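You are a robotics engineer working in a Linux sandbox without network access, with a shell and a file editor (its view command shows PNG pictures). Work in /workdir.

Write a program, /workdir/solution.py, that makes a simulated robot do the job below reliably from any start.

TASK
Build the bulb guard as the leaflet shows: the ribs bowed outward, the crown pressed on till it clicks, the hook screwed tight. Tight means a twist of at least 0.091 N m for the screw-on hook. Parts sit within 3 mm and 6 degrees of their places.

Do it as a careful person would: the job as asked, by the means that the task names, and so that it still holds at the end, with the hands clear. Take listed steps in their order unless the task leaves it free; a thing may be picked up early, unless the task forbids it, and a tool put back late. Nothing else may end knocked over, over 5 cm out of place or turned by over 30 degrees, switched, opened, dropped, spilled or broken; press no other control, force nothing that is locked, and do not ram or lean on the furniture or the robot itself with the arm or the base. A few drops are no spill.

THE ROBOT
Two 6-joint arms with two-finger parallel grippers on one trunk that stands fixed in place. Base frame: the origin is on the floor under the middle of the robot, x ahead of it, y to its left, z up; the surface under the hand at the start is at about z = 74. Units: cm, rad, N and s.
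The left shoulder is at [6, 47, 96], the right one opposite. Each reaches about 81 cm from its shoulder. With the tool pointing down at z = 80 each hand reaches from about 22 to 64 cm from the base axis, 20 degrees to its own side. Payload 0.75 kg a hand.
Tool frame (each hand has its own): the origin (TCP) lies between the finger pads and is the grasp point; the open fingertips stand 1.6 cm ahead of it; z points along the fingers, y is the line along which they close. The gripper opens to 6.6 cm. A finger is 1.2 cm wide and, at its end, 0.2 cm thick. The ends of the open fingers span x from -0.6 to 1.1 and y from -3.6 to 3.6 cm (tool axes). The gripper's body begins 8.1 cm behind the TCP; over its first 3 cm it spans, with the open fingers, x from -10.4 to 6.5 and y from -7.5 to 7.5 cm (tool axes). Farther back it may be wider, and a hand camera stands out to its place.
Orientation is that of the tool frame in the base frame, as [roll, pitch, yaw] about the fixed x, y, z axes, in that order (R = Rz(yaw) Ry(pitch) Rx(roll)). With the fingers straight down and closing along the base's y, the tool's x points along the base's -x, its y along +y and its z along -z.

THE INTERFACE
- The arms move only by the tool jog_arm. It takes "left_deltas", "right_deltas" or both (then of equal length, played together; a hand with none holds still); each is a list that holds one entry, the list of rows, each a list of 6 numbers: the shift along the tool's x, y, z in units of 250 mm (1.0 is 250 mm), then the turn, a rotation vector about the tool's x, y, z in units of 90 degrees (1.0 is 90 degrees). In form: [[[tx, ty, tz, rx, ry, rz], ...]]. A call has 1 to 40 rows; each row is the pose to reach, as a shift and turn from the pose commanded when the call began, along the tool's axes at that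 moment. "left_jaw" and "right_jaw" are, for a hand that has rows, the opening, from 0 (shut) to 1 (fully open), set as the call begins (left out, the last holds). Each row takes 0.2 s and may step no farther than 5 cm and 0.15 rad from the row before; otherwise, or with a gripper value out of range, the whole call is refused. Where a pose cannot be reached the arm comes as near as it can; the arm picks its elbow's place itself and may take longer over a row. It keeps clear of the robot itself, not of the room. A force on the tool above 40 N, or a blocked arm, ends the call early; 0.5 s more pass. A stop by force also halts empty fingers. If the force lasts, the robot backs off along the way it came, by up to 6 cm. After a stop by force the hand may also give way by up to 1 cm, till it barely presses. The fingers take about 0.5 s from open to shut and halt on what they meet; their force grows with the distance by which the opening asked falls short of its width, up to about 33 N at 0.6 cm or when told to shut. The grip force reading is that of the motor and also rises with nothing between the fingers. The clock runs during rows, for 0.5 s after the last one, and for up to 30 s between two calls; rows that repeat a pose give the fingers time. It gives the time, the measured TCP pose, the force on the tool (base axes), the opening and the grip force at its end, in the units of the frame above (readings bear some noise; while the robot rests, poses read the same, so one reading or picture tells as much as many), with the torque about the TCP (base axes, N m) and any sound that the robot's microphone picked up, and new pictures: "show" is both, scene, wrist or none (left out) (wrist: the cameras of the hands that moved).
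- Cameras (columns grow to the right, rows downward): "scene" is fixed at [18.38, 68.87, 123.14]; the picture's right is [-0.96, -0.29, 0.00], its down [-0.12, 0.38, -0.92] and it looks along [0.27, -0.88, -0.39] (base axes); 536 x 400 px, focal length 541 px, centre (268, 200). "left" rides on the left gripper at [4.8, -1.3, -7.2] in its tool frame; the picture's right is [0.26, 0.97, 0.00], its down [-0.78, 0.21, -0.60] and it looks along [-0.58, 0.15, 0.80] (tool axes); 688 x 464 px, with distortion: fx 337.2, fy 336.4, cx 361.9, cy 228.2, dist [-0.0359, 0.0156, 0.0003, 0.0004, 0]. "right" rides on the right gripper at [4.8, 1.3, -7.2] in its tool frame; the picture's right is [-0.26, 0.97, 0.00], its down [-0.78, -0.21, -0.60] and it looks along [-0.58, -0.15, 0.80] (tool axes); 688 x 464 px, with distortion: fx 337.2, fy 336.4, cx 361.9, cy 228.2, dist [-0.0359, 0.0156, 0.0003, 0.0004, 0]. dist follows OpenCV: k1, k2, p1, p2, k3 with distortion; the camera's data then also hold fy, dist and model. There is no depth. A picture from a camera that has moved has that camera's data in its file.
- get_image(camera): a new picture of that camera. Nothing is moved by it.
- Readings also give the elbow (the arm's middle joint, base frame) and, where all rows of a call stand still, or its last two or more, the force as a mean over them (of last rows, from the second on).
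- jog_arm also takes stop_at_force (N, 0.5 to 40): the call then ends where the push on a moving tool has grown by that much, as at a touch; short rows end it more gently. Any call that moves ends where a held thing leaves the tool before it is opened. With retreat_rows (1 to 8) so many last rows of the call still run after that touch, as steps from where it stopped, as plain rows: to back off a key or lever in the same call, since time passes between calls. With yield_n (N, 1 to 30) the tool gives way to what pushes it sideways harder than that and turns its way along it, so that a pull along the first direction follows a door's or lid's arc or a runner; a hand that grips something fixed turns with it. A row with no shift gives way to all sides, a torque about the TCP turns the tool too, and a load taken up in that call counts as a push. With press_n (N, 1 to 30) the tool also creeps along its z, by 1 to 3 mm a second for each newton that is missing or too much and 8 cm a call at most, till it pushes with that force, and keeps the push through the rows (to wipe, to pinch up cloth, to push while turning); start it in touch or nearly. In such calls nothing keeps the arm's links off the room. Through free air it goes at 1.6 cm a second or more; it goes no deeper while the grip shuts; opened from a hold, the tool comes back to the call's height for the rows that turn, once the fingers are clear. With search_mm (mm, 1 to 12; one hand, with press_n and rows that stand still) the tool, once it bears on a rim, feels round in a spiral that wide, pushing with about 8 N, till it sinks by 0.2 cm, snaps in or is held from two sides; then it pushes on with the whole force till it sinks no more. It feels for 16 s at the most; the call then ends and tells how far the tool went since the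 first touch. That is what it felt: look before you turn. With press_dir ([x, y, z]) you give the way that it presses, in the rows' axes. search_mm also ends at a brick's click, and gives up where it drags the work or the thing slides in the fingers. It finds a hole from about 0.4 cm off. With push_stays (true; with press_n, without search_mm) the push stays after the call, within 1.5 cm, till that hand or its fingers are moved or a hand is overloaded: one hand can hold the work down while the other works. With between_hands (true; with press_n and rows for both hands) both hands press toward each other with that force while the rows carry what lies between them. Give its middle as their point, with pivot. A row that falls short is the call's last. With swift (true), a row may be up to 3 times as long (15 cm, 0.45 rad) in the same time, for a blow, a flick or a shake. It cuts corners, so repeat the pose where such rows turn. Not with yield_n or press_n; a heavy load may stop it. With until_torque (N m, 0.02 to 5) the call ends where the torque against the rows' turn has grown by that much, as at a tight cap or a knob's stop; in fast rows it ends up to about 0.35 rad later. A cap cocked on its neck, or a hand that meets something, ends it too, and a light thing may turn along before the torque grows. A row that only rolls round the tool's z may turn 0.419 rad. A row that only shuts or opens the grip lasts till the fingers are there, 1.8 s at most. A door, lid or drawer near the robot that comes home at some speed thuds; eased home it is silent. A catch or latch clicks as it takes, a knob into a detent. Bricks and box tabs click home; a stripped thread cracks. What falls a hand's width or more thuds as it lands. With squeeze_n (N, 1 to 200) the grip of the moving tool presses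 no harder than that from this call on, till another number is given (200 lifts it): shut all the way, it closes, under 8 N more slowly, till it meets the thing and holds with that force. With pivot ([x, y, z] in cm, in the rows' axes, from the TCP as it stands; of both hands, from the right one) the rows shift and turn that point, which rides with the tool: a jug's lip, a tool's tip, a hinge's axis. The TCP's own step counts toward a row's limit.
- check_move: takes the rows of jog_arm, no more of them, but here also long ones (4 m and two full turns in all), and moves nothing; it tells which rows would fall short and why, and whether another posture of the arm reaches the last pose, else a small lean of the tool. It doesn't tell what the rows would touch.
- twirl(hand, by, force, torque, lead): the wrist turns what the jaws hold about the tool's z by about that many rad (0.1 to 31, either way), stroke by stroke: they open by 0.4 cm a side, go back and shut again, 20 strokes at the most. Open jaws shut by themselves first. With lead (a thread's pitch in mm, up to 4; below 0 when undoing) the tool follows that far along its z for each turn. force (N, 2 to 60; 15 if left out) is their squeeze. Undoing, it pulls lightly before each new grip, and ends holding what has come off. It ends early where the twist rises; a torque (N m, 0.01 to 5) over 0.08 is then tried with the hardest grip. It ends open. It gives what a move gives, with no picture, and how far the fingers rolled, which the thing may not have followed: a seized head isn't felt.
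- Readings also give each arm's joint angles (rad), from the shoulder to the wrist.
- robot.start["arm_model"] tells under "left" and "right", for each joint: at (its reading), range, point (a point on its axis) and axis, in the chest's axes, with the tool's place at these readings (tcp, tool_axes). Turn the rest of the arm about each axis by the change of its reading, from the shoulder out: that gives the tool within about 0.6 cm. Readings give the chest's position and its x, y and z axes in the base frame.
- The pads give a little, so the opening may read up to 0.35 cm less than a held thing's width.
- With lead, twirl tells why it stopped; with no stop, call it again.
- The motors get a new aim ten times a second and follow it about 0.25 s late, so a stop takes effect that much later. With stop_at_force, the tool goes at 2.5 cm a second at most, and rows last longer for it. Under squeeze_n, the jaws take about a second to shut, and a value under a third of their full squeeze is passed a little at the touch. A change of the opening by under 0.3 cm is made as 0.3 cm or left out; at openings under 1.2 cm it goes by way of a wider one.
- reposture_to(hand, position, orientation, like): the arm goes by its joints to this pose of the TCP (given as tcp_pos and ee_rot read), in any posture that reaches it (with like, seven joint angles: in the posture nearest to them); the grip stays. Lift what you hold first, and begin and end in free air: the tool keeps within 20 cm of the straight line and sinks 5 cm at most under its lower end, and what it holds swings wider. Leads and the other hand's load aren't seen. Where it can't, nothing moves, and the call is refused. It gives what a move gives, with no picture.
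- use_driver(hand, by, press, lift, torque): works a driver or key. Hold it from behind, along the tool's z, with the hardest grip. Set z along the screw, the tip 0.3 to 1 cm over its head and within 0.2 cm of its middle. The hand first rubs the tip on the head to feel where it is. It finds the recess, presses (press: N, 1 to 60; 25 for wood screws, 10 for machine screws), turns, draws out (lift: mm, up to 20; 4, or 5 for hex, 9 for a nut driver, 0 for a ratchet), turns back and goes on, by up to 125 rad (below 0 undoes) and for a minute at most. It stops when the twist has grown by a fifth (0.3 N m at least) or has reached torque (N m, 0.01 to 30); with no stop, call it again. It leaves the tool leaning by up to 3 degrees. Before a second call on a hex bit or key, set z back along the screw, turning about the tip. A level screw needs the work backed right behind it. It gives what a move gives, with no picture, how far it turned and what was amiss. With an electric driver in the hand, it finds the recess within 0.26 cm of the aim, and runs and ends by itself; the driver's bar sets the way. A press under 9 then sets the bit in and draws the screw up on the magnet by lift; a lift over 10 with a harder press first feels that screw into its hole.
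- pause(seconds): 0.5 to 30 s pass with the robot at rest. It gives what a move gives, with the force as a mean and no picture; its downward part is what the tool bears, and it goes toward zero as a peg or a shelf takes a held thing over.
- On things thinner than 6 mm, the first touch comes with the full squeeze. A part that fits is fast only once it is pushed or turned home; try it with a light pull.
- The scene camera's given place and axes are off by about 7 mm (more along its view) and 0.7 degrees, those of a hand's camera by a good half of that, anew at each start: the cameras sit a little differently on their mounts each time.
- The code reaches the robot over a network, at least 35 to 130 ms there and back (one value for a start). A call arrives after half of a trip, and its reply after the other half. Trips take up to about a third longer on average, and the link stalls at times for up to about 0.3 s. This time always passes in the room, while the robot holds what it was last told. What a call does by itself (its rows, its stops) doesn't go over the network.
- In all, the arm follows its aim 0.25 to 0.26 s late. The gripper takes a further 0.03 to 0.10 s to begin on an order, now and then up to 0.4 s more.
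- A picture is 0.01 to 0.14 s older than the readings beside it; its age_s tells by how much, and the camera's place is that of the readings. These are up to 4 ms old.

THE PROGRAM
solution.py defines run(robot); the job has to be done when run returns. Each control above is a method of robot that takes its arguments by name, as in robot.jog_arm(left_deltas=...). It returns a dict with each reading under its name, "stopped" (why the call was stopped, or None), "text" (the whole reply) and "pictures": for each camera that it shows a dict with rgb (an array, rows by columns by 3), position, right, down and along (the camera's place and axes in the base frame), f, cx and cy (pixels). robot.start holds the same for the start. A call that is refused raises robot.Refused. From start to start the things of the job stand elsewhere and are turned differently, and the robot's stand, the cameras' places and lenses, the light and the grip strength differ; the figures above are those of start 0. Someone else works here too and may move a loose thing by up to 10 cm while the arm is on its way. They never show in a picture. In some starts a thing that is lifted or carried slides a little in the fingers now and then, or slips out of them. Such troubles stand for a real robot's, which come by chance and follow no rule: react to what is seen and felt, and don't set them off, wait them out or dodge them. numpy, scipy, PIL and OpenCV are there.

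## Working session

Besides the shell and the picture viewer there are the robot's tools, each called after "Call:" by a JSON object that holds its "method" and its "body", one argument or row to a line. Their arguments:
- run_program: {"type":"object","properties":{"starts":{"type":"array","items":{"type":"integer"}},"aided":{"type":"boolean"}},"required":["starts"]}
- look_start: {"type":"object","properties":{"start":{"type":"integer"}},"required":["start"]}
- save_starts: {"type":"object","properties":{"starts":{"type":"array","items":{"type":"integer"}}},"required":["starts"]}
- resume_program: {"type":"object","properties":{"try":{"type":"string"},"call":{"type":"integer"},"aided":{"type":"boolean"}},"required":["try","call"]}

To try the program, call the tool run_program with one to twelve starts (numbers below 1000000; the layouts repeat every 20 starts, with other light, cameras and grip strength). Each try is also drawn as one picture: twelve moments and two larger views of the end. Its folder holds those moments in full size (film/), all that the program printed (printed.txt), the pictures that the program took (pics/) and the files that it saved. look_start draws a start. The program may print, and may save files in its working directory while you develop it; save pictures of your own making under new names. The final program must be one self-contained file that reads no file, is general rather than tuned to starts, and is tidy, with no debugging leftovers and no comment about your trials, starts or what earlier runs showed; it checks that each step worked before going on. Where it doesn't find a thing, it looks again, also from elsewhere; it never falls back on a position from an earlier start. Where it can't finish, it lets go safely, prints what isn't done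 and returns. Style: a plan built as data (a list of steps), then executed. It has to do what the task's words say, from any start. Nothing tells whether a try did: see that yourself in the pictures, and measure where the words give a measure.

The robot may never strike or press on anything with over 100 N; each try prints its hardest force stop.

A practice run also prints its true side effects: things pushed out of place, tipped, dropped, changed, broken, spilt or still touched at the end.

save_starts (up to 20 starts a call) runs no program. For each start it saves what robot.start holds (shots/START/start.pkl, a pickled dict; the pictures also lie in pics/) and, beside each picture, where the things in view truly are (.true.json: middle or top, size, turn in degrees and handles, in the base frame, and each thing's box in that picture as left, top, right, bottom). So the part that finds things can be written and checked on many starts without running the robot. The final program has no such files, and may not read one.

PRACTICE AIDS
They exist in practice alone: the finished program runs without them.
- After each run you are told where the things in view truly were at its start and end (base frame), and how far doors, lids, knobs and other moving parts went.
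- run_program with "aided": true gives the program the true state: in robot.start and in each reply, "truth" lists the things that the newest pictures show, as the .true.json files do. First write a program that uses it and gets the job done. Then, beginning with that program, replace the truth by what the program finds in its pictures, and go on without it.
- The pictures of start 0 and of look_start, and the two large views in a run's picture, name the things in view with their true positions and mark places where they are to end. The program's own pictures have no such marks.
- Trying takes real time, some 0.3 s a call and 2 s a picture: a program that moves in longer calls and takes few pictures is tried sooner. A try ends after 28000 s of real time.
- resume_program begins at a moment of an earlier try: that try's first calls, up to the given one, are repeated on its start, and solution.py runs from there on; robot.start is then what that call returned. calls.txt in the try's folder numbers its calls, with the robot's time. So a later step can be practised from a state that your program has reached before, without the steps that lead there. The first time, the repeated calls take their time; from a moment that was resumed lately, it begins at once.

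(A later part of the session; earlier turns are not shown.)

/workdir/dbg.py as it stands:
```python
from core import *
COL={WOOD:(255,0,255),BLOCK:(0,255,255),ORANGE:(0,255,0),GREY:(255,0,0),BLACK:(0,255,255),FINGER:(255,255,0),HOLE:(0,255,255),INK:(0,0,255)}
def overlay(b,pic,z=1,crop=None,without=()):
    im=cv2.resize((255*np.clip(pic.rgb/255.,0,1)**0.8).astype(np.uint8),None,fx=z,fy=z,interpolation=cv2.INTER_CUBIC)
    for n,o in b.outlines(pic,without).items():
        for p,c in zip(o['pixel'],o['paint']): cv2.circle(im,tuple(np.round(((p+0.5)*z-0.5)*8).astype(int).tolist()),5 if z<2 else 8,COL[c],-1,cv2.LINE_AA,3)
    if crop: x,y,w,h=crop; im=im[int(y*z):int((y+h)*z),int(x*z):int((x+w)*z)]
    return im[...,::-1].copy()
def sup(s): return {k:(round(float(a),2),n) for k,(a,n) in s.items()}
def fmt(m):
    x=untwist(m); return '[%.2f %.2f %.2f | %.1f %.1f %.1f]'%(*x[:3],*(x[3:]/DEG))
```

View /workdir/my/a.png

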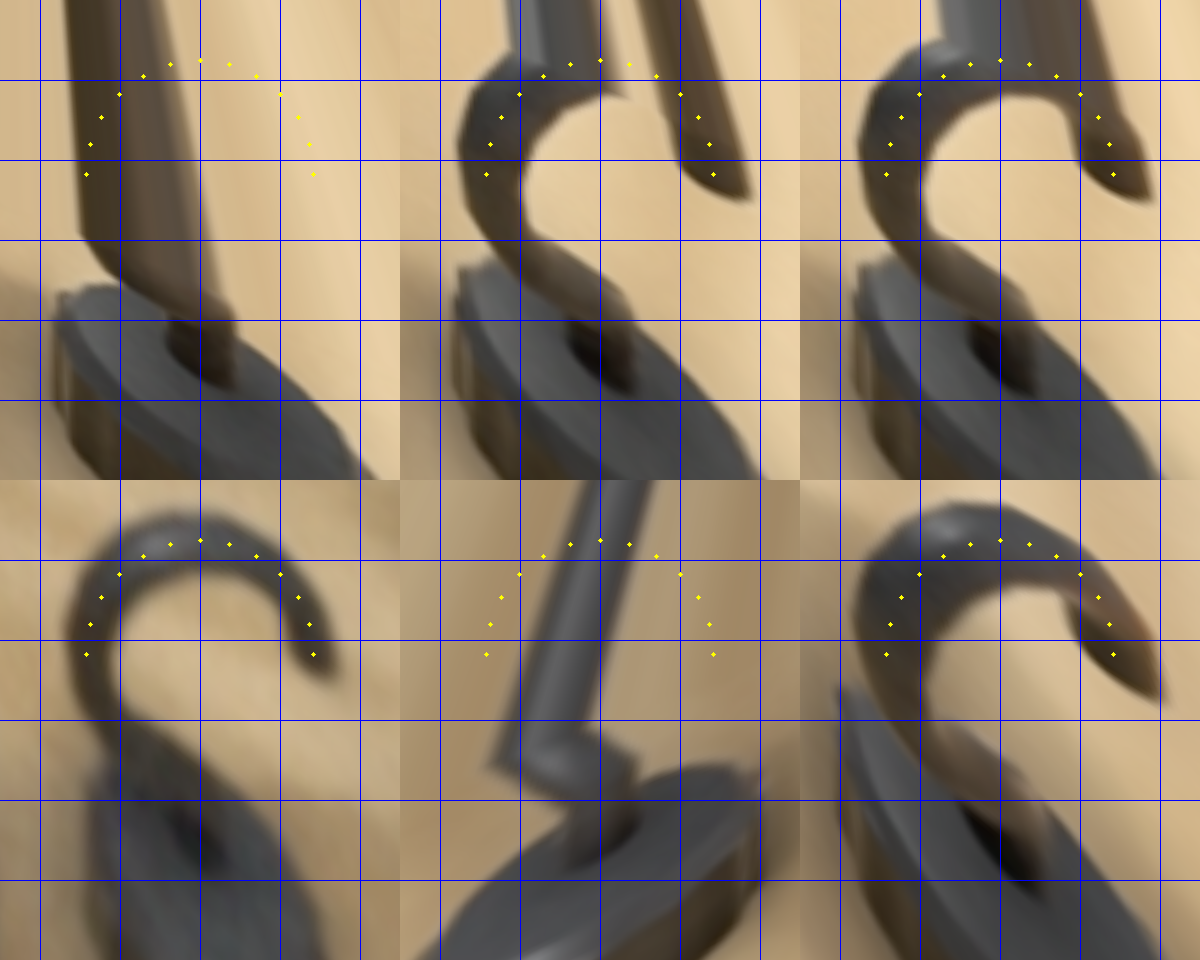

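```bash
cd /workdir; ls; wc -l src/*.py; cat build.py; cat ed.py; cat solution.py; cat dev2.py
```

```text
__pycache__
an1.py
an2.py
an3.py
ba.pkl
ba.py
bench.py
build.py
core.py
dbg.py
dev.py
dev2.py
ed.py
fing.pkl
fing.py
kin.py
mont.py
my
pics
plot.py
rp.sh
runs
shapes.py
shots
solution.py
src
start0
t1.py
t10.py
t11.py
t12.py
t13.py
t14.py
t2.py
t3.py
t4.py
t5.py
t6.py
t7.py
t8.py
t9.py
vis.py
zoom.py
  236 src/a_geometry.py
  168 src/b_pictures.py
  253 src/c_belief.py
  166 src/d_arm.py
  212 src/e_cell.py
  255 src/f_hands.py
  262 src/g_job.py
   28 src/h_plan.py
 1580 total
import glob
src='\n\n'.join(open(f).read() for f in sorted(glob.glob('/workdir/src/*.py')))
open('/workdir/core.py','w').write(src)
def sub(f,a,b,n=1):
    f='/workdir/src/'+{'a':'a_geometry','b':'b_pictures','c':'c_belief','d':'d_arm','e':'e_cell','f':'f_hands','g':'g_job','h':'h_plan'}.get(f,f)+'.py'
    s=open(f).read(); assert s.count(a)>=1,(f,a); open(f,'w').write(s.replace(a,b) if n==0 else s.replace(a,b,n))
def rep(f,start,end,new):
    f='/workdir/src/'+{'a':'a_geometry','b':'b_pictures','c':'c_belief','d':'d_arm','e':'e_cell','f':'f_hands','g':'g_job','h':'h_plan'}.get(f,f)+'.py'
    s=open(f).read(); a=s.index(start); b=s.index(end,a+1) if end else len(s); open(f,'w').write(s[:a]+new+s[b:])
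import sys,time; sys.path.insert(0,'/workdir')
from dev2 import *
RESUME=None
def run(robot):
    w=make(Builder)(robot) if not RESUME else make(Builder).resume(robot,'/workdir/runs/%s/mark_%d.pkl'%RESUME)
    for k,step in enumerate(PLAN):
        if RESUME and k<=RESUME[1]: continue
        ok=carry_out(w,*step); w.mark(str(k))
        if not ok: print('FAILED',step[0]); return
import sys,pickle,os,json
from dbg import *
import core
np.set_printoptions(precision=2,suppress=True,linewidth=200)
START=pickle.load(open('/workdir/shots/2/start.pkl','rb'))
def make(base):
  class Dev(base):
    n=0; keep=True; verbose=True
    def call(s,control,**a):
        s.n+=1
        r=base.call(s,control,**a)
        if control=='get_image': s.raw=getattr(s,'raw',[])[-1:]+[(a['camera'],r['pictures'][a['camera']])]
        if r.get('truth'): s.truth=r['truth']
        extra={k:v for k,v in r.items() if not k.startswith(('left_','right_','chest')) and k not in('stopped','text','time','pictures','taken','truth') and 'joints allow' not in k}
        extra={k:v for k,v in extra.items() if not k.startswith('stopped')}
        if extra or r['stopped']: print('   call',s.n,control,str(r['stopped']).replace('; the commanded pose is now the measured one','; c=m')[:200],str(extra)[:300])
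        return r
    def picture(s,c):
        p=base.picture(s,c); s.pre=pickle.dumps(s.belief); return p
    def look(s,*c,**k):
        s.raw=[]
        r=base.look(s,*c,**k)
        if s.keep:
            pickle.dump((s.pre,s.raw,s.restlessness,s.belief),open('l%04d.pkl'%s.n,'wb'))
            for p in s.pictures: cv2.imwrite('o%04d_%s.jpg'%(s.n,p.camera[0]),overlay(s.belief,p,2))
        if s.verbose>1 and min([v[0] for v in s.seen.values() if v[1]>=12]+[1])<0.6: print('look',s.n,c,' '.join('%s:%.0f/%d'%(n.replace(' ',''),v[0]*100,v[1]) for n,v in s.seen.items() if v[0]<0.6 and v[1]>=12))
        open('looks.txt','a').write('%d %s %s\n'%(s.n,c,' '.join('%s:%.0f/%d'%(n.replace(' ',''),v[0]*100,v[1]) for n,v in s.seen.items())))
        return r
    def mark(s,tag):
        s.call('pause',seconds=0.5)
        robot,pics=s.robot,s.pictures; s.robot=None; s.pictures=[]; s.raw=[]
        d=dict(s.__dict__); arms=d.pop('arms'); d['arms']={h:{k:v for k,v in a.__dict__.items() if k!='cell'} for h,a in arms.items()}
        pickle.dump(d,open('mark_%s.pkl'%tag,'wb')); s.robot=robot; s.pictures=pics
        print('M%s@%d'%(tag,s.n),end=' ')
    @classmethod
    def resume(cls,robot,path):
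        s=cls.__new__(cls); d=pickle.load(open(path,'rb')); arms=d.pop('arms'); s.__dict__.update(d); s.robot=robot; s.arms={}
        for h,v in arms.items():
            a=Arm.__new__(Arm); a.__dict__.update(v); a.cell=s; s.arms[h]=a
        s.heard=''
        for h in HANDS: s.belief.chains[h].__init__(START['arm_model'][h],START['chest position']) if not hasattr(s.belief.chains[h],'roll') else None
        s.read(robot.start); return s
    def true(s,*names):
        s.call('get_image',camera='scene')
        for t in s.truth['things'] if isinstance(s.truth,dict) else s.truth:
            if any(n in t['name'] for n in names): print('  true',t['name'],t['centre'],t['yaw'],t['tilt'],t['foot_top_z'])
  return Dev

def replay(path,base=None):
    """a worker that stands just before a logged look"""
    pre,raw,rest,post=pickle.load(open(path,'rb'))
    base=base or Builder
    w=base.__new__(base); w.belief=pickle.loads(pre); w.restlessness=rest; w.post=post; w.cams=[c for c,_ in raw]
    pics={c:Picture(p,c+' camera') for c,p in raw}; w.picture=lambda c:pics[c]; w.pictures=list(pics.values())
    return w
```

```bash
cd /workdir; cat src/a_geometry.py src/b_pictures.py
```

```text
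import itertools

import cv2
import numpy as np
from scipy.spatial import cKDTree
from scipy.spatial.transform import Rotation

# ---------------------------------------------------------------- poses (cm, rad)

DEG = np.pi / 180
DOWN = np.diag([-1.0, 1.0, -1.0])


def skew(w):
    return np.array([[0, -w[2], w[1]], [w[2], 0, -w[0]], [-w[1], w[0], 0]], float)


def rotation(w):
    angle, k = np.linalg.norm(w), skew(w)
    if angle < 1e-9:
        return np.eye(3) + k
    return np.eye(3) + np.sin(angle) / angle * k + (1 - np.cos(angle)) / angle**2 * k @ k


def pose(turn=None, at=(0, 0, 0)):
    m = np.eye(4)
    m[:3, 3] = at
    if turn is not None:
        m[:3, :3] = turn
    return m


def shift(x=0.0, y=0.0, z=0.0):
    return pose(None, (x, y, z))


def about(axis, degrees):
    return pose(rotation(np.eye(3)["xyz".index(axis)] * degrees * DEG))


def inverse(m):
    return pose(m[:3, :3].T, -m[:3, :3].T @ m[:3, 3])


def twist(x):
    return pose(rotation(x[3:]), x[:3])


def untwist(m):
    return np.r_[m[:3, 3], Rotation.from_matrix(m[:3, :3]).as_rotvec()]


def adjoint(m):
    turn = m[:3, :3]
    return np.block([[turn, skew(m[:3, 3]) @ turn], [np.zeros((3, 3)), turn]])


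def apply(m, points):
    return np.asarray(points, float) @ m[:3, :3].T + m[:3, 3]


def squared_up(axes):
    u, _, v = np.linalg.svd(np.array(axes, float).T)
    return u @ v


def between(a, b, t):
    step = untwist(inverse(a) @ b)
    return a @ twist(step * t)


def heading(m):
    return np.arctan2(m[1, 0], m[0, 0]) / DEG


def tilt(m):
    return np.arccos(np.clip(m[2, 2], -1, 1)) / DEG


def wrapped(degrees, period=360):
    return (degrees + period / 2) % period - period / 2


def spread(xy=0.0, z=0.0, tip=0.0, yaw=0.0):
    """Standard deviations of a pose, from cm and degrees."""
    return np.array([xy, xy, z, tip * DEG, tip * DEG, yaw * DEG])


# ---------------------------------------------------------------- shapes of the parts

WOOD, BLOCK, ORANGE, GREY, BLACK, FINGER, HOLE, INK, ROOM = range(9)


class Mesh:
    """Quad surfaces, each a grid of rings with one paint, and flat marks drawn on them."""

    def __init__(self, surfaces, marks=(), floor=False):
        verts, faces, paint, edges = [], [], [], []
        for grid, colour in surfaces:
            rows, cols = grid.shape[:2]
            i, j = [a.ravel() for a in np.indices((rows - 1, cols))]
            k = (j + 1) % cols
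            quads = np.c_[i * cols + j, i * cols + k, (i + 1) * cols + k, (i + 1) * cols + j]
            quads += sum(map(len, verts))
            face = i * cols + j + len(paint)
            edges.append(np.c_[quads[:, 1], quads[:, 2], face, face - j + k])
            edges.append(np.c_[quads[:, 2], quads[:, 3], face, face + cols][i < rows - 2])
            verts.append(grid.reshape(-1, 3))
            faces.append(quads)
            paint += [colour] * len(quads)
        self.verts, self.faces, self.edges = np.vstack(verts), np.vstack(faces), np.vstack(edges)
        self.paint, self.floor = np.array(paint), floor
        corners = self.verts[self.faces]
        normal = np.cross(corners[:, 2] - corners[:, 0], corners[:, 3] - corners[:, 1])
        self.normal = normal / (np.linalg.norm(normal, axis=1)[:, None] + 1e-12)
        self.centre = corners.mean(1)
        self.sharp = (self.normal[self.edges[:, 2]] * self.normal[self.edges[:, 3]]).sum(1) < 0.6
        self.starts = np.vstack([self.verts[self.edges[:, 0]]] + [p for p, _ in marks])
        self.ends = np.vstack([self.verts[self.edges[:, 1]]] + [np.roll(p, -1, 0) for p, _ in marks])
        self.edge_paint = np.concatenate([self.paint[self.edges[:, 2]]] + [[c] * len(p) for p, c in marks])
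        along = np.vstack([self.starts + t * (self.ends - self.starts) for t in (0, 0.25, 0.5, 0.75)])
        self.cloud = along[np.unique(np.round(along / 0.6), axis=0, return_index=True)[1]]


def circle(radius, z, n=40):
    angle = np.arange(n) * 2 * np.pi / n
    radius = radius * (1 + (np.pi / n) ** 2 / 3)
    return np.c_[radius * np.cos(angle), radius * np.sin(angle), np.full(n, z)]


def lathe(profile, n=40):
    return np.array([circle(radius, z, n) for radius, z in profile])


def rect(x0, x1, y0, y1, z):
    return np.array([[x0, y0, z], [x1, y0, z], [x1, y1, z], [x0, y1, z]], float)


def capped(rings):
    first, last = [np.tile(ring.mean(0), (len(ring), 1)) for ring in (rings[0], rings[-1])]
    return np.array([first, *rings, last])


def box(x0, x1, y0, y1, z0, z1):
    return capped([rect(x0, x1, y0, y1, z0), rect(x0, x1, y0, y1, z1)])


def sweep(path, section):
    """A section (across, y) drawn along a path in the x-z plane."""
    path = np.array(path, float)
    way = np.diff(path, axis=0)
    way /= np.linalg.norm(way, axis=1)[:, None]
    mitre = np.vstack([way[:1], way[:-1] + way[1:], way[-1:]])
    mitre /= (mitre * np.vstack([way, way[-1:]])).sum(1)[:, None]
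    return capped([np.c_[p[0] + section[:, 0] * u[1], section[:, 1], p[1] - section[:, 0] * u[0]]
                   for p, u in zip(path, mitre)])


def rounded(path, cut):
    path = np.array(path, float)
    out = [path[0]]
    for a, b, c in zip(path, path[1:], path[2:]):
        p, q = [b + (end - b) / np.linalg.norm(end - b) * cut for end in (a, c)]
        out += [(1 - t) ** 2 * p + 2 * t * (1 - t) * b + t * t * q for t in (0, 0.33, 0.67, 1)]
    return out + [path[-1]]


TIP = np.array([0.36, 0.0, 1.68])  # midway between the fingertips, in the tool frame
BOARD_HALF = (15.5, 37.0)
HOLDERS = [(-6.0, 20.5), (-6.0, 26.7), (-6.0, 32.9), (-7.0, -20.5), (-7.0, -26.7), (-7.0, -32.9)]
COLLAR_TOP, SLOT_RADIUS = 1.6, 3.0
RIB_LINE = [(0, 0), (0, 2.67), (2.2, 5.5), (2.2, 9.45), (0.48, 11.96), (0.48, 13.8)]


def board_mesh():
    xs, ys = np.linspace(-1, 1, 7) * BOARD_HALF[0], np.linspace(-1, 1, 14) * BOARD_HALF[1]
    rim = np.array([(x, ys[0]) for x in xs[:-1]] + [(xs[-1], y) for y in ys[:-1]]
                   + [(x, ys[-1]) for x in xs[:0:-1]] + [(xs[0], y) for y in ys[:0:-1]])
    levels = [(0, -2.1), (1, -2.1)] + [(scale, 0) for scale in (1, 0.8, 0.6, 0.4, 0.2, 0)]
    rings = np.array([np.c_[rim * scale, np.full(len(rim), z)] for scale, z in levels])
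    return Mesh([(rings, WOOD)], [(circle(4.655, 0, 48), INK)], floor=True)


def finger_mesh(opening):
    """Both fingers: the tapering tips, and behind them a rough hull that only hides things."""
    surfaces = []
    for side in (1, -1):
        rings = []
        for back in (7.0, 5.3, 3.6, 1.8, 0.0):
            y = sorted(side * (opening / 2 + d) for d in (0.01 + 0.095 * back, 0.18 + 0.441 * back))
            rings.append(rect(-0.14 - 0.355 * back, 0.86 + 0.196 * back, *y, 1.68 - back))
        surfaces.append((capped(rings), FINGER))
        y = sorted(side * (opening / 2 + d) for d in (0.5, 3.7))
        surfaces.append((box(-2.6, 2.4, *y, -6.0, -4.2), ROOM))
    return Mesh(surfaces)


SLOT_MARKS = [(apply(about("z", 60 * k), rect(2.735, 3.275, -0.52, 0.52, COLLAR_TOP)), HOLE) for k in range(6)]
HOOK_ARCH = [(1.42 * np.cos(a), 3.82 + 1.42 * np.sin(a)) for a in np.linspace(0, 180, 13) * DEG]
MESHES = {
    "board": board_mesh(),
    "holders": Mesh([(box(x - 0.97, x + 0.97, y - 1.215, y + 1.215, 0, 1.2), BLOCK) for x, y in HOLDERS]),
    "collar": Mesh([(lathe([(2.1, 0.8), (2.1, 0), (3.9, 0), (3.9, 1.6), (2.1, 1.6), (2.1, 0.8)]), ORANGE)],
                   SLOT_MARKS),
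    "bush": Mesh([(lathe([(1.7, 1), (1.7, 0), (2.05, 0), (2.05, 1.2), (2.5, 1.2), (2.5, 1.43), (2.04, 1.43),
                          (2.04, 2.47), (1.7, 2.47), (1.7, 1)], 32), BLACK)]),
    "rib": Mesh([(sweep(rounded(RIB_LINE, 0.8), rect(-0.223, 0.223, -0.5, 0.5, 0)), GREY),
                 (box(2.42, 2.92, -0.5, 0.5, 6.43, 6.775), GREY)]),
    "hoop": Mesh([(lathe([(5.55, 0.7), (5.55, 0), (5.93, 0), (5.93, 1.38), (5.55, 1.38), (5.55, 0.7)], 48),
                   ORANGE)]),
    "crown": Mesh([(lathe([(0, 0), (4.27, 0), (4.27, 1.25), (2.7, 1.25), (1.19, 1.25)]), ORANGE),
                   (lathe([(1.19, 1.25), (1.19, 2.53), (0.32, 2.53), (0.32, 3.33), (0, 3.33)], 20), ORANGE)]),
    "hook": Mesh([(lathe([(0, 0), (1.3, 0), (1.3, 1.1), (0.3, 1.46), (0.3, 2.1), (0, 2.1)], 24), BLACK),
                  (sweep(HOOK_ARCH, circle(0.28, 0, 10)), BLACK)]),
}


def round_probes(paint, inner, outer, top):
    return paint, circle(inner, top, 16), np.array([circle(outer, z, 16) for z in (0, top)])


def board_probes():
    sides = [(x * BOARD_HALF[0], y, 0, x, 0, 0) for x in (1, -1) for y in np.linspace(-33, 33, 12)]
    ends = [(x, y * BOARD_HALF[1], 0, 0, y, 0) for y in (1, -1) for x in np.linspace(-12, 12, 9)]
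    rim, outward = np.hsplit(np.array(sides + ends), 2)
    return WOOD, rim - 1.5 * outward, np.array([rim + 1.5 * outward - [0, 0, z] for z in (0, 2.1)])


# For searching: a paint, points on the thing, and for each of them two points beside it.
PROBES = {"board": board_probes(), "collar": round_probes(ORANGE, 3.4, 4.6, 1.6),
          "bush": round_probes(BLACK, 1.85, 3.1, 2.0), "hoop": round_probes(ORANGE, 5.74, 6.7, 1.0),
          "crown": round_probes(ORANGE, 3.7, 5.0, 1.25), "hook": round_probes(BLACK, 0.8, 2.0, 1.2)}


def kind(name):
    return name.split()[0]
# ---------------------------------------------------------------- pictures


def soft(x):
    return 0.5 + 0.5 * np.tanh(x)


def sample(image, pixels):
    pixels = np.asarray(pixels, np.float32)
    return cv2.remap(image, pixels[..., 0], pixels[..., 1], cv2.INTER_LINEAR, borderMode=cv2.BORDER_REPLICATE)


class Picture:
    """An undistorted picture with one soft mask for each paint, judged against the board's wood."""

    def __init__(self, data, camera):
        rgb = np.ascontiguousarray(data["rgb"])
        self.camera = camera
        self.size = np.array(rgb.shape[1::-1])
        self.focal = np.array([data["f"], data.get("fy", data["f"])])
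        self.centre = np.array([data["cx"], data["cy"]])
        self.read = pose(squared_up([data["right"], data["down"], data["along"]]), data["position"])
        if "dist" in data:
            lens = np.array([[self.focal[0], 0, self.centre[0]], [0, self.focal[1], self.centre[1]], [0, 0, 1]])
            maps = cv2.initUndistortRectifyMap(lens, np.array(data["dist"], float), None, lens,
                                               tuple(self.size.tolist()), cv2.CV_32FC1)
            rgb = cv2.remap(rgb, *maps, cv2.INTER_CUBIC, borderMode=cv2.BORDER_REPLICATE)
        self.rgb = cv2.GaussianBlur(rgb.astype(np.float32), (0, 0), 0.6)
        log = np.log(self.rgb + 6)
        red, blue, light = log[..., 0] - log[..., 1], log[..., 2] - log[..., 1], np.log(self.rgb.mean(2) + 6)
        wood = (red > 0.05) & (red < 0.32) & (blue < -0.22) & (blue > -0.55) & (light > 4.3)
        red, blue, light = [a - np.float32(np.median(a[wood]) if wood.sum() > 2000 else usual)
                            for a, usual in ((red, 0.18), (blue, -0.34), (light, 5.0))]
        lit = soft((light + 1.0) / 0.15)
        dark = soft((2 * np.maximum(blue - 0.05, 0) - light - 0.95) / 0.25) * soft((0.25 - red) / 0.08)
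        grey = soft((blue - 0.17) / 0.07) * soft((red + 0.35) / 0.04) * soft((-red - 0.05) / 0.06) * lit
        self.light, self.bluish = light, soft((blue - red - 0.25) / 0.15)
        self.masks = {
            ORANGE: soft((red - 0.23) / 0.07) * soft((light + 1.3) / 0.15),
            WOOD: soft((0.09 - red) / 0.04) * soft((red + 0.15) / 0.05) * soft((0.17 - blue) / 0.06) * lit,
            BLOCK: soft((red - 0.08) / 0.04) * soft((0.3 - red) / 0.05),
            HOLE: soft((-light - 0.6) / 0.25) * soft((red - 0.1) / 0.08),
            GREY: grey, BLACK: np.maximum(dark, grey), FINGER: dark}

    def pixels(self, points):
        return points[..., :2] / np.maximum(points[..., 2:], 0.5) * self.focal + self.centre

    def seek(self, outline, reach):
        """Looks along each outline sample's normal for its edge; stores where it is and how clear."""
        steps = np.arange(-reach - 3, reach + 3.01, 0.5)
        lines = outline["pixel"][:, None] + steps[:, None] * outline["normal"][:, None]
        rgb = sample(self.rgb, lines)
        slope = np.linalg.norm(rgb[:, 2:] - rgb[:, :-2], axis=2)[:, 4:-4]
        steps, score = steps[5:-5], np.zeros_like(slope)
        for paint in np.unique(outline["paint"]):
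            rows = (outline["paint"] == paint) & ~outline["plain"]
            if rows.any() and paint == INK:
                light = sample(self.light, lines[rows])
                score[rows] = (np.minimum(light[:, :-10], light[:, 10:]) - light[:, 5:-5]) / 0.25
                slope[rows] = ((light[:, :-10] + light[:, 10:]) / 2 - light[:, 5:-5]) * 100
            elif rows.any():
                for image in [self.masks[paint]] + [self.bluish] * (paint in (GREY, BLACK)):
                    mask = sample(image, lines[rows])
                    drop = (mask[:, :-10] + mask[:, 2:-8] - mask[:, 10:] - mask[:, 8:-2]) / 2
                    score[rows] = np.maximum(score[rows], drop)
        if reach <= 3:
            score = np.maximum(score, np.where(outline["plain"], 0.6, 0.35)[:, None])
        slope = np.maximum(slope, 0)
        peak = np.zeros(slope.shape, bool)
        peak[:, 1:-1] = (slope[:, 1:-1] >= slope[:, :-2]) & (slope[:, 1:-1] > slope[:, 2:])
        merit = np.clip(score, 0, 1) * slope / (slope + 8) * peak / (1 + 0.5 * (steps / reach) ** 2)
        row, best = np.arange(len(merit)), np.clip(merit.argmax(1), 1, len(steps) - 2)
        a, b, c = slope[row, best - 1], slope[row, best], slope[row, best + 1]
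        offset = steps[best] + 0.5 * np.clip(0.5 * (a - c) / np.minimum(a - 2 * b + c, -1e-6), -0.5, 0.5)
        outline["hit"] = outline["pixel"] + offset[:, None] * outline["normal"]
        outline["weight"] = (np.clip((score[row, best] - 0.2) / 0.3, 0, 1) * np.clip((b - 3) / 10, 0, 1)
                             * peak[row, best] * np.where(outline["plain"], 0.4, 1))

    def motion(self, outline, placed):
        """How far each sample moves along its normal for a twist of the thing in the camera's frame."""
        points = apply(placed, outline["point"])
        across = outline["normal"] * self.focal / points[:, 2:]
        gradient = np.c_[across, -(across * points[:, :2]).sum(1) / points[:, 2]]
        return np.c_[gradient, np.cross(points, gradient)]

    def misfit(self, outline, placed):
        return ((self.pixels(apply(placed, outline["point"])) - outline["hit"]) * outline["normal"]).sum(1)

    def best_shift(self, outlines, span):
        """The shift in pixels that best lays the outlines on their paints."""
        steps = np.arange(-span, span + 1, 2.0)
        shifts = np.array(list(itertools.product(steps, steps)))
        total = np.zeros(len(shifts))
        for outline in outlines:
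            for paint in set(outline["paint"][~outline["plain"]]) - {INK}:
                rows = np.flatnonzero((outline["paint"] == paint) & ~outline["plain"])
                worth = min(len(rows), np.sqrt(60 * len(rows)))
                rows = rows[::max(1, len(rows) // 100)]
                mask = cv2.GaussianBlur(self.masks[paint], (0, 0), 1.5)
                for side in (1, -1):
                    spots = outline["pixel"][rows] - side * 3 * outline["normal"][rows]
                    total += side * worth * sample(mask, spots + shifts[:, None]).mean(1)
        return shifts[np.argmax(total / (1 + 0.2 * (shifts**2).sum(1) / span**2))]


class Render:
    """Which face each pixel would show, for things given as name: (mesh, pose in the camera's frame)."""

    def __init__(self, picture, things):
        self.picture, self.things, self.front = picture, things, {}
        quads, order, normals, centres, owners, paints = [], [], [], [], [], []
        for number, (name, (mesh, placed)) in enumerate(things.items()):
            verts, centre = apply(placed, mesh.verts), apply(placed, mesh.centre)
            normal = mesh.normal @ placed[:3, :3].T
            self.front[name] = (normal * centre).sum(1) < 0
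            quad = picture.pixels(verts)[mesh.faces]
            shown = (self.front[name] & (verts[mesh.faces][..., 2].min(1) > 1.0)
                     & (quad.max(1) > 0).all(1) & (quad.min(1) < picture.size).all(1))
            quads.append(quad[shown])
            order.append(np.linalg.norm(centre[shown], axis=1) + 1e3 * mesh.floor)
            normals.append(normal[shown])
            centres.append(centre[shown])
            owners.append(np.full(shown.sum(), number))
            paints.append(mesh.paint[shown])
        self.normal, self.centre = np.vstack(normals + [[0, 0, -1]]), np.vstack(centres + [[0, 0, 1e4]])
        self.owner, self.paint = np.concatenate(owners + [[-1]]), np.concatenate(paints + [[ROOM]])
        self.faces = np.full(picture.size[::-1], -1, np.int32)
        quads = np.round(np.vstack(quads) * 8).astype(np.int32)
        for face in np.argsort(-np.concatenate(order)).tolist():
            cv2.fillConvexPoly(self.faces, quads[face], face, 8, 3)

    def face_at(self, pixels):
        x, y = np.clip(np.round(pixels).astype(int), 0, self.picture.size - 1).T
        return self.faces[y, x]

    def outline(self, name):
        """Samples, 3 pixels apart, of the thing's edges that nothing hides."""
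        (mesh, placed), picture = self.things[name], self.picture
        one, other = self.front[name][mesh.edges[:, 2]], self.front[name][mesh.edges[:, 3]]
        marks = apply(placed, mesh.starts[len(one):]) @ placed[:3, 2] < 0
        chosen = np.flatnonzero(np.r_[(one != other) | (one & other & mesh.sharp), marks]
                                & (mesh.edge_paint != ROOM))
        a, b = apply(placed, mesh.starts[chosen]), apply(placed, mesh.ends[chosen])
        run = picture.pixels(b) - picture.pixels(a)
        length = np.linalg.norm(run, axis=1) * (a[:, 2] > 1) * (b[:, 2] > 1)
        travelled = np.arange(1.5, length.sum(), 3.0)
        k = np.searchsorted(np.cumsum(length), travelled)
        share = (1 - (np.cumsum(length)[k] - travelled) / length[k])[:, None]
        edge, point = chosen[k], a[k] + share * (b[k] - a[k])
        pixel = picture.pixels(point)
        outward = np.r_[np.where(one, 1.0, -1.0), np.ones(len(marks))][edge]
        normal = np.c_[-run[k, 1], run[k, 0]] * (outward / length[k])[:, None]
        seen = (pixel > 4).all(1) & (pixel < picture.size - 5).all(1)
        for aside in (-1.5, 0.0, 2.0):
            face = self.face_at(pixel + aside * normal)
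            plane, height = (self.centre[face] * self.normal[face]).sum(1), (point * self.normal[face]).sum(1)
            behind = (1 - plane / np.minimum(height, -1e-6)) * np.linalg.norm(point, axis=1) > 0.3
            own = (self.owner[face] == list(self.things).index(name)) & (height - plane > -0.06)
            seen &= ~behind | own
        paint, ground = mesh.edge_paint[edge], self.paint[self.face_at(pixel + 2.5 * normal)]
        plain = (np.r_[one & other, np.zeros(len(marks), bool)][edge] | (ground == paint)
                 | (np.isin(ground, (BLACK, FINGER)) & np.isin(paint, (BLACK, FINGER))))
        point = mesh.starts[edge] + share * (mesh.ends[edge] - mesh.starts[edge])
        seen &= (paint != FINGER) | (~plain & (point[:, 2] > -1.5))
        # A rib's foot is easily taken for the edge of a slot, so it counts only against plain wood.
        seen &= (paint != GREY) | (point[:, 2] > 0.02) | (ground == WOOD)
        samples = dict(point=point, pixel=pixel, normal=normal, paint=paint, plain=plain)
        return {key: value[seen] for key, value in samples.items()}
```

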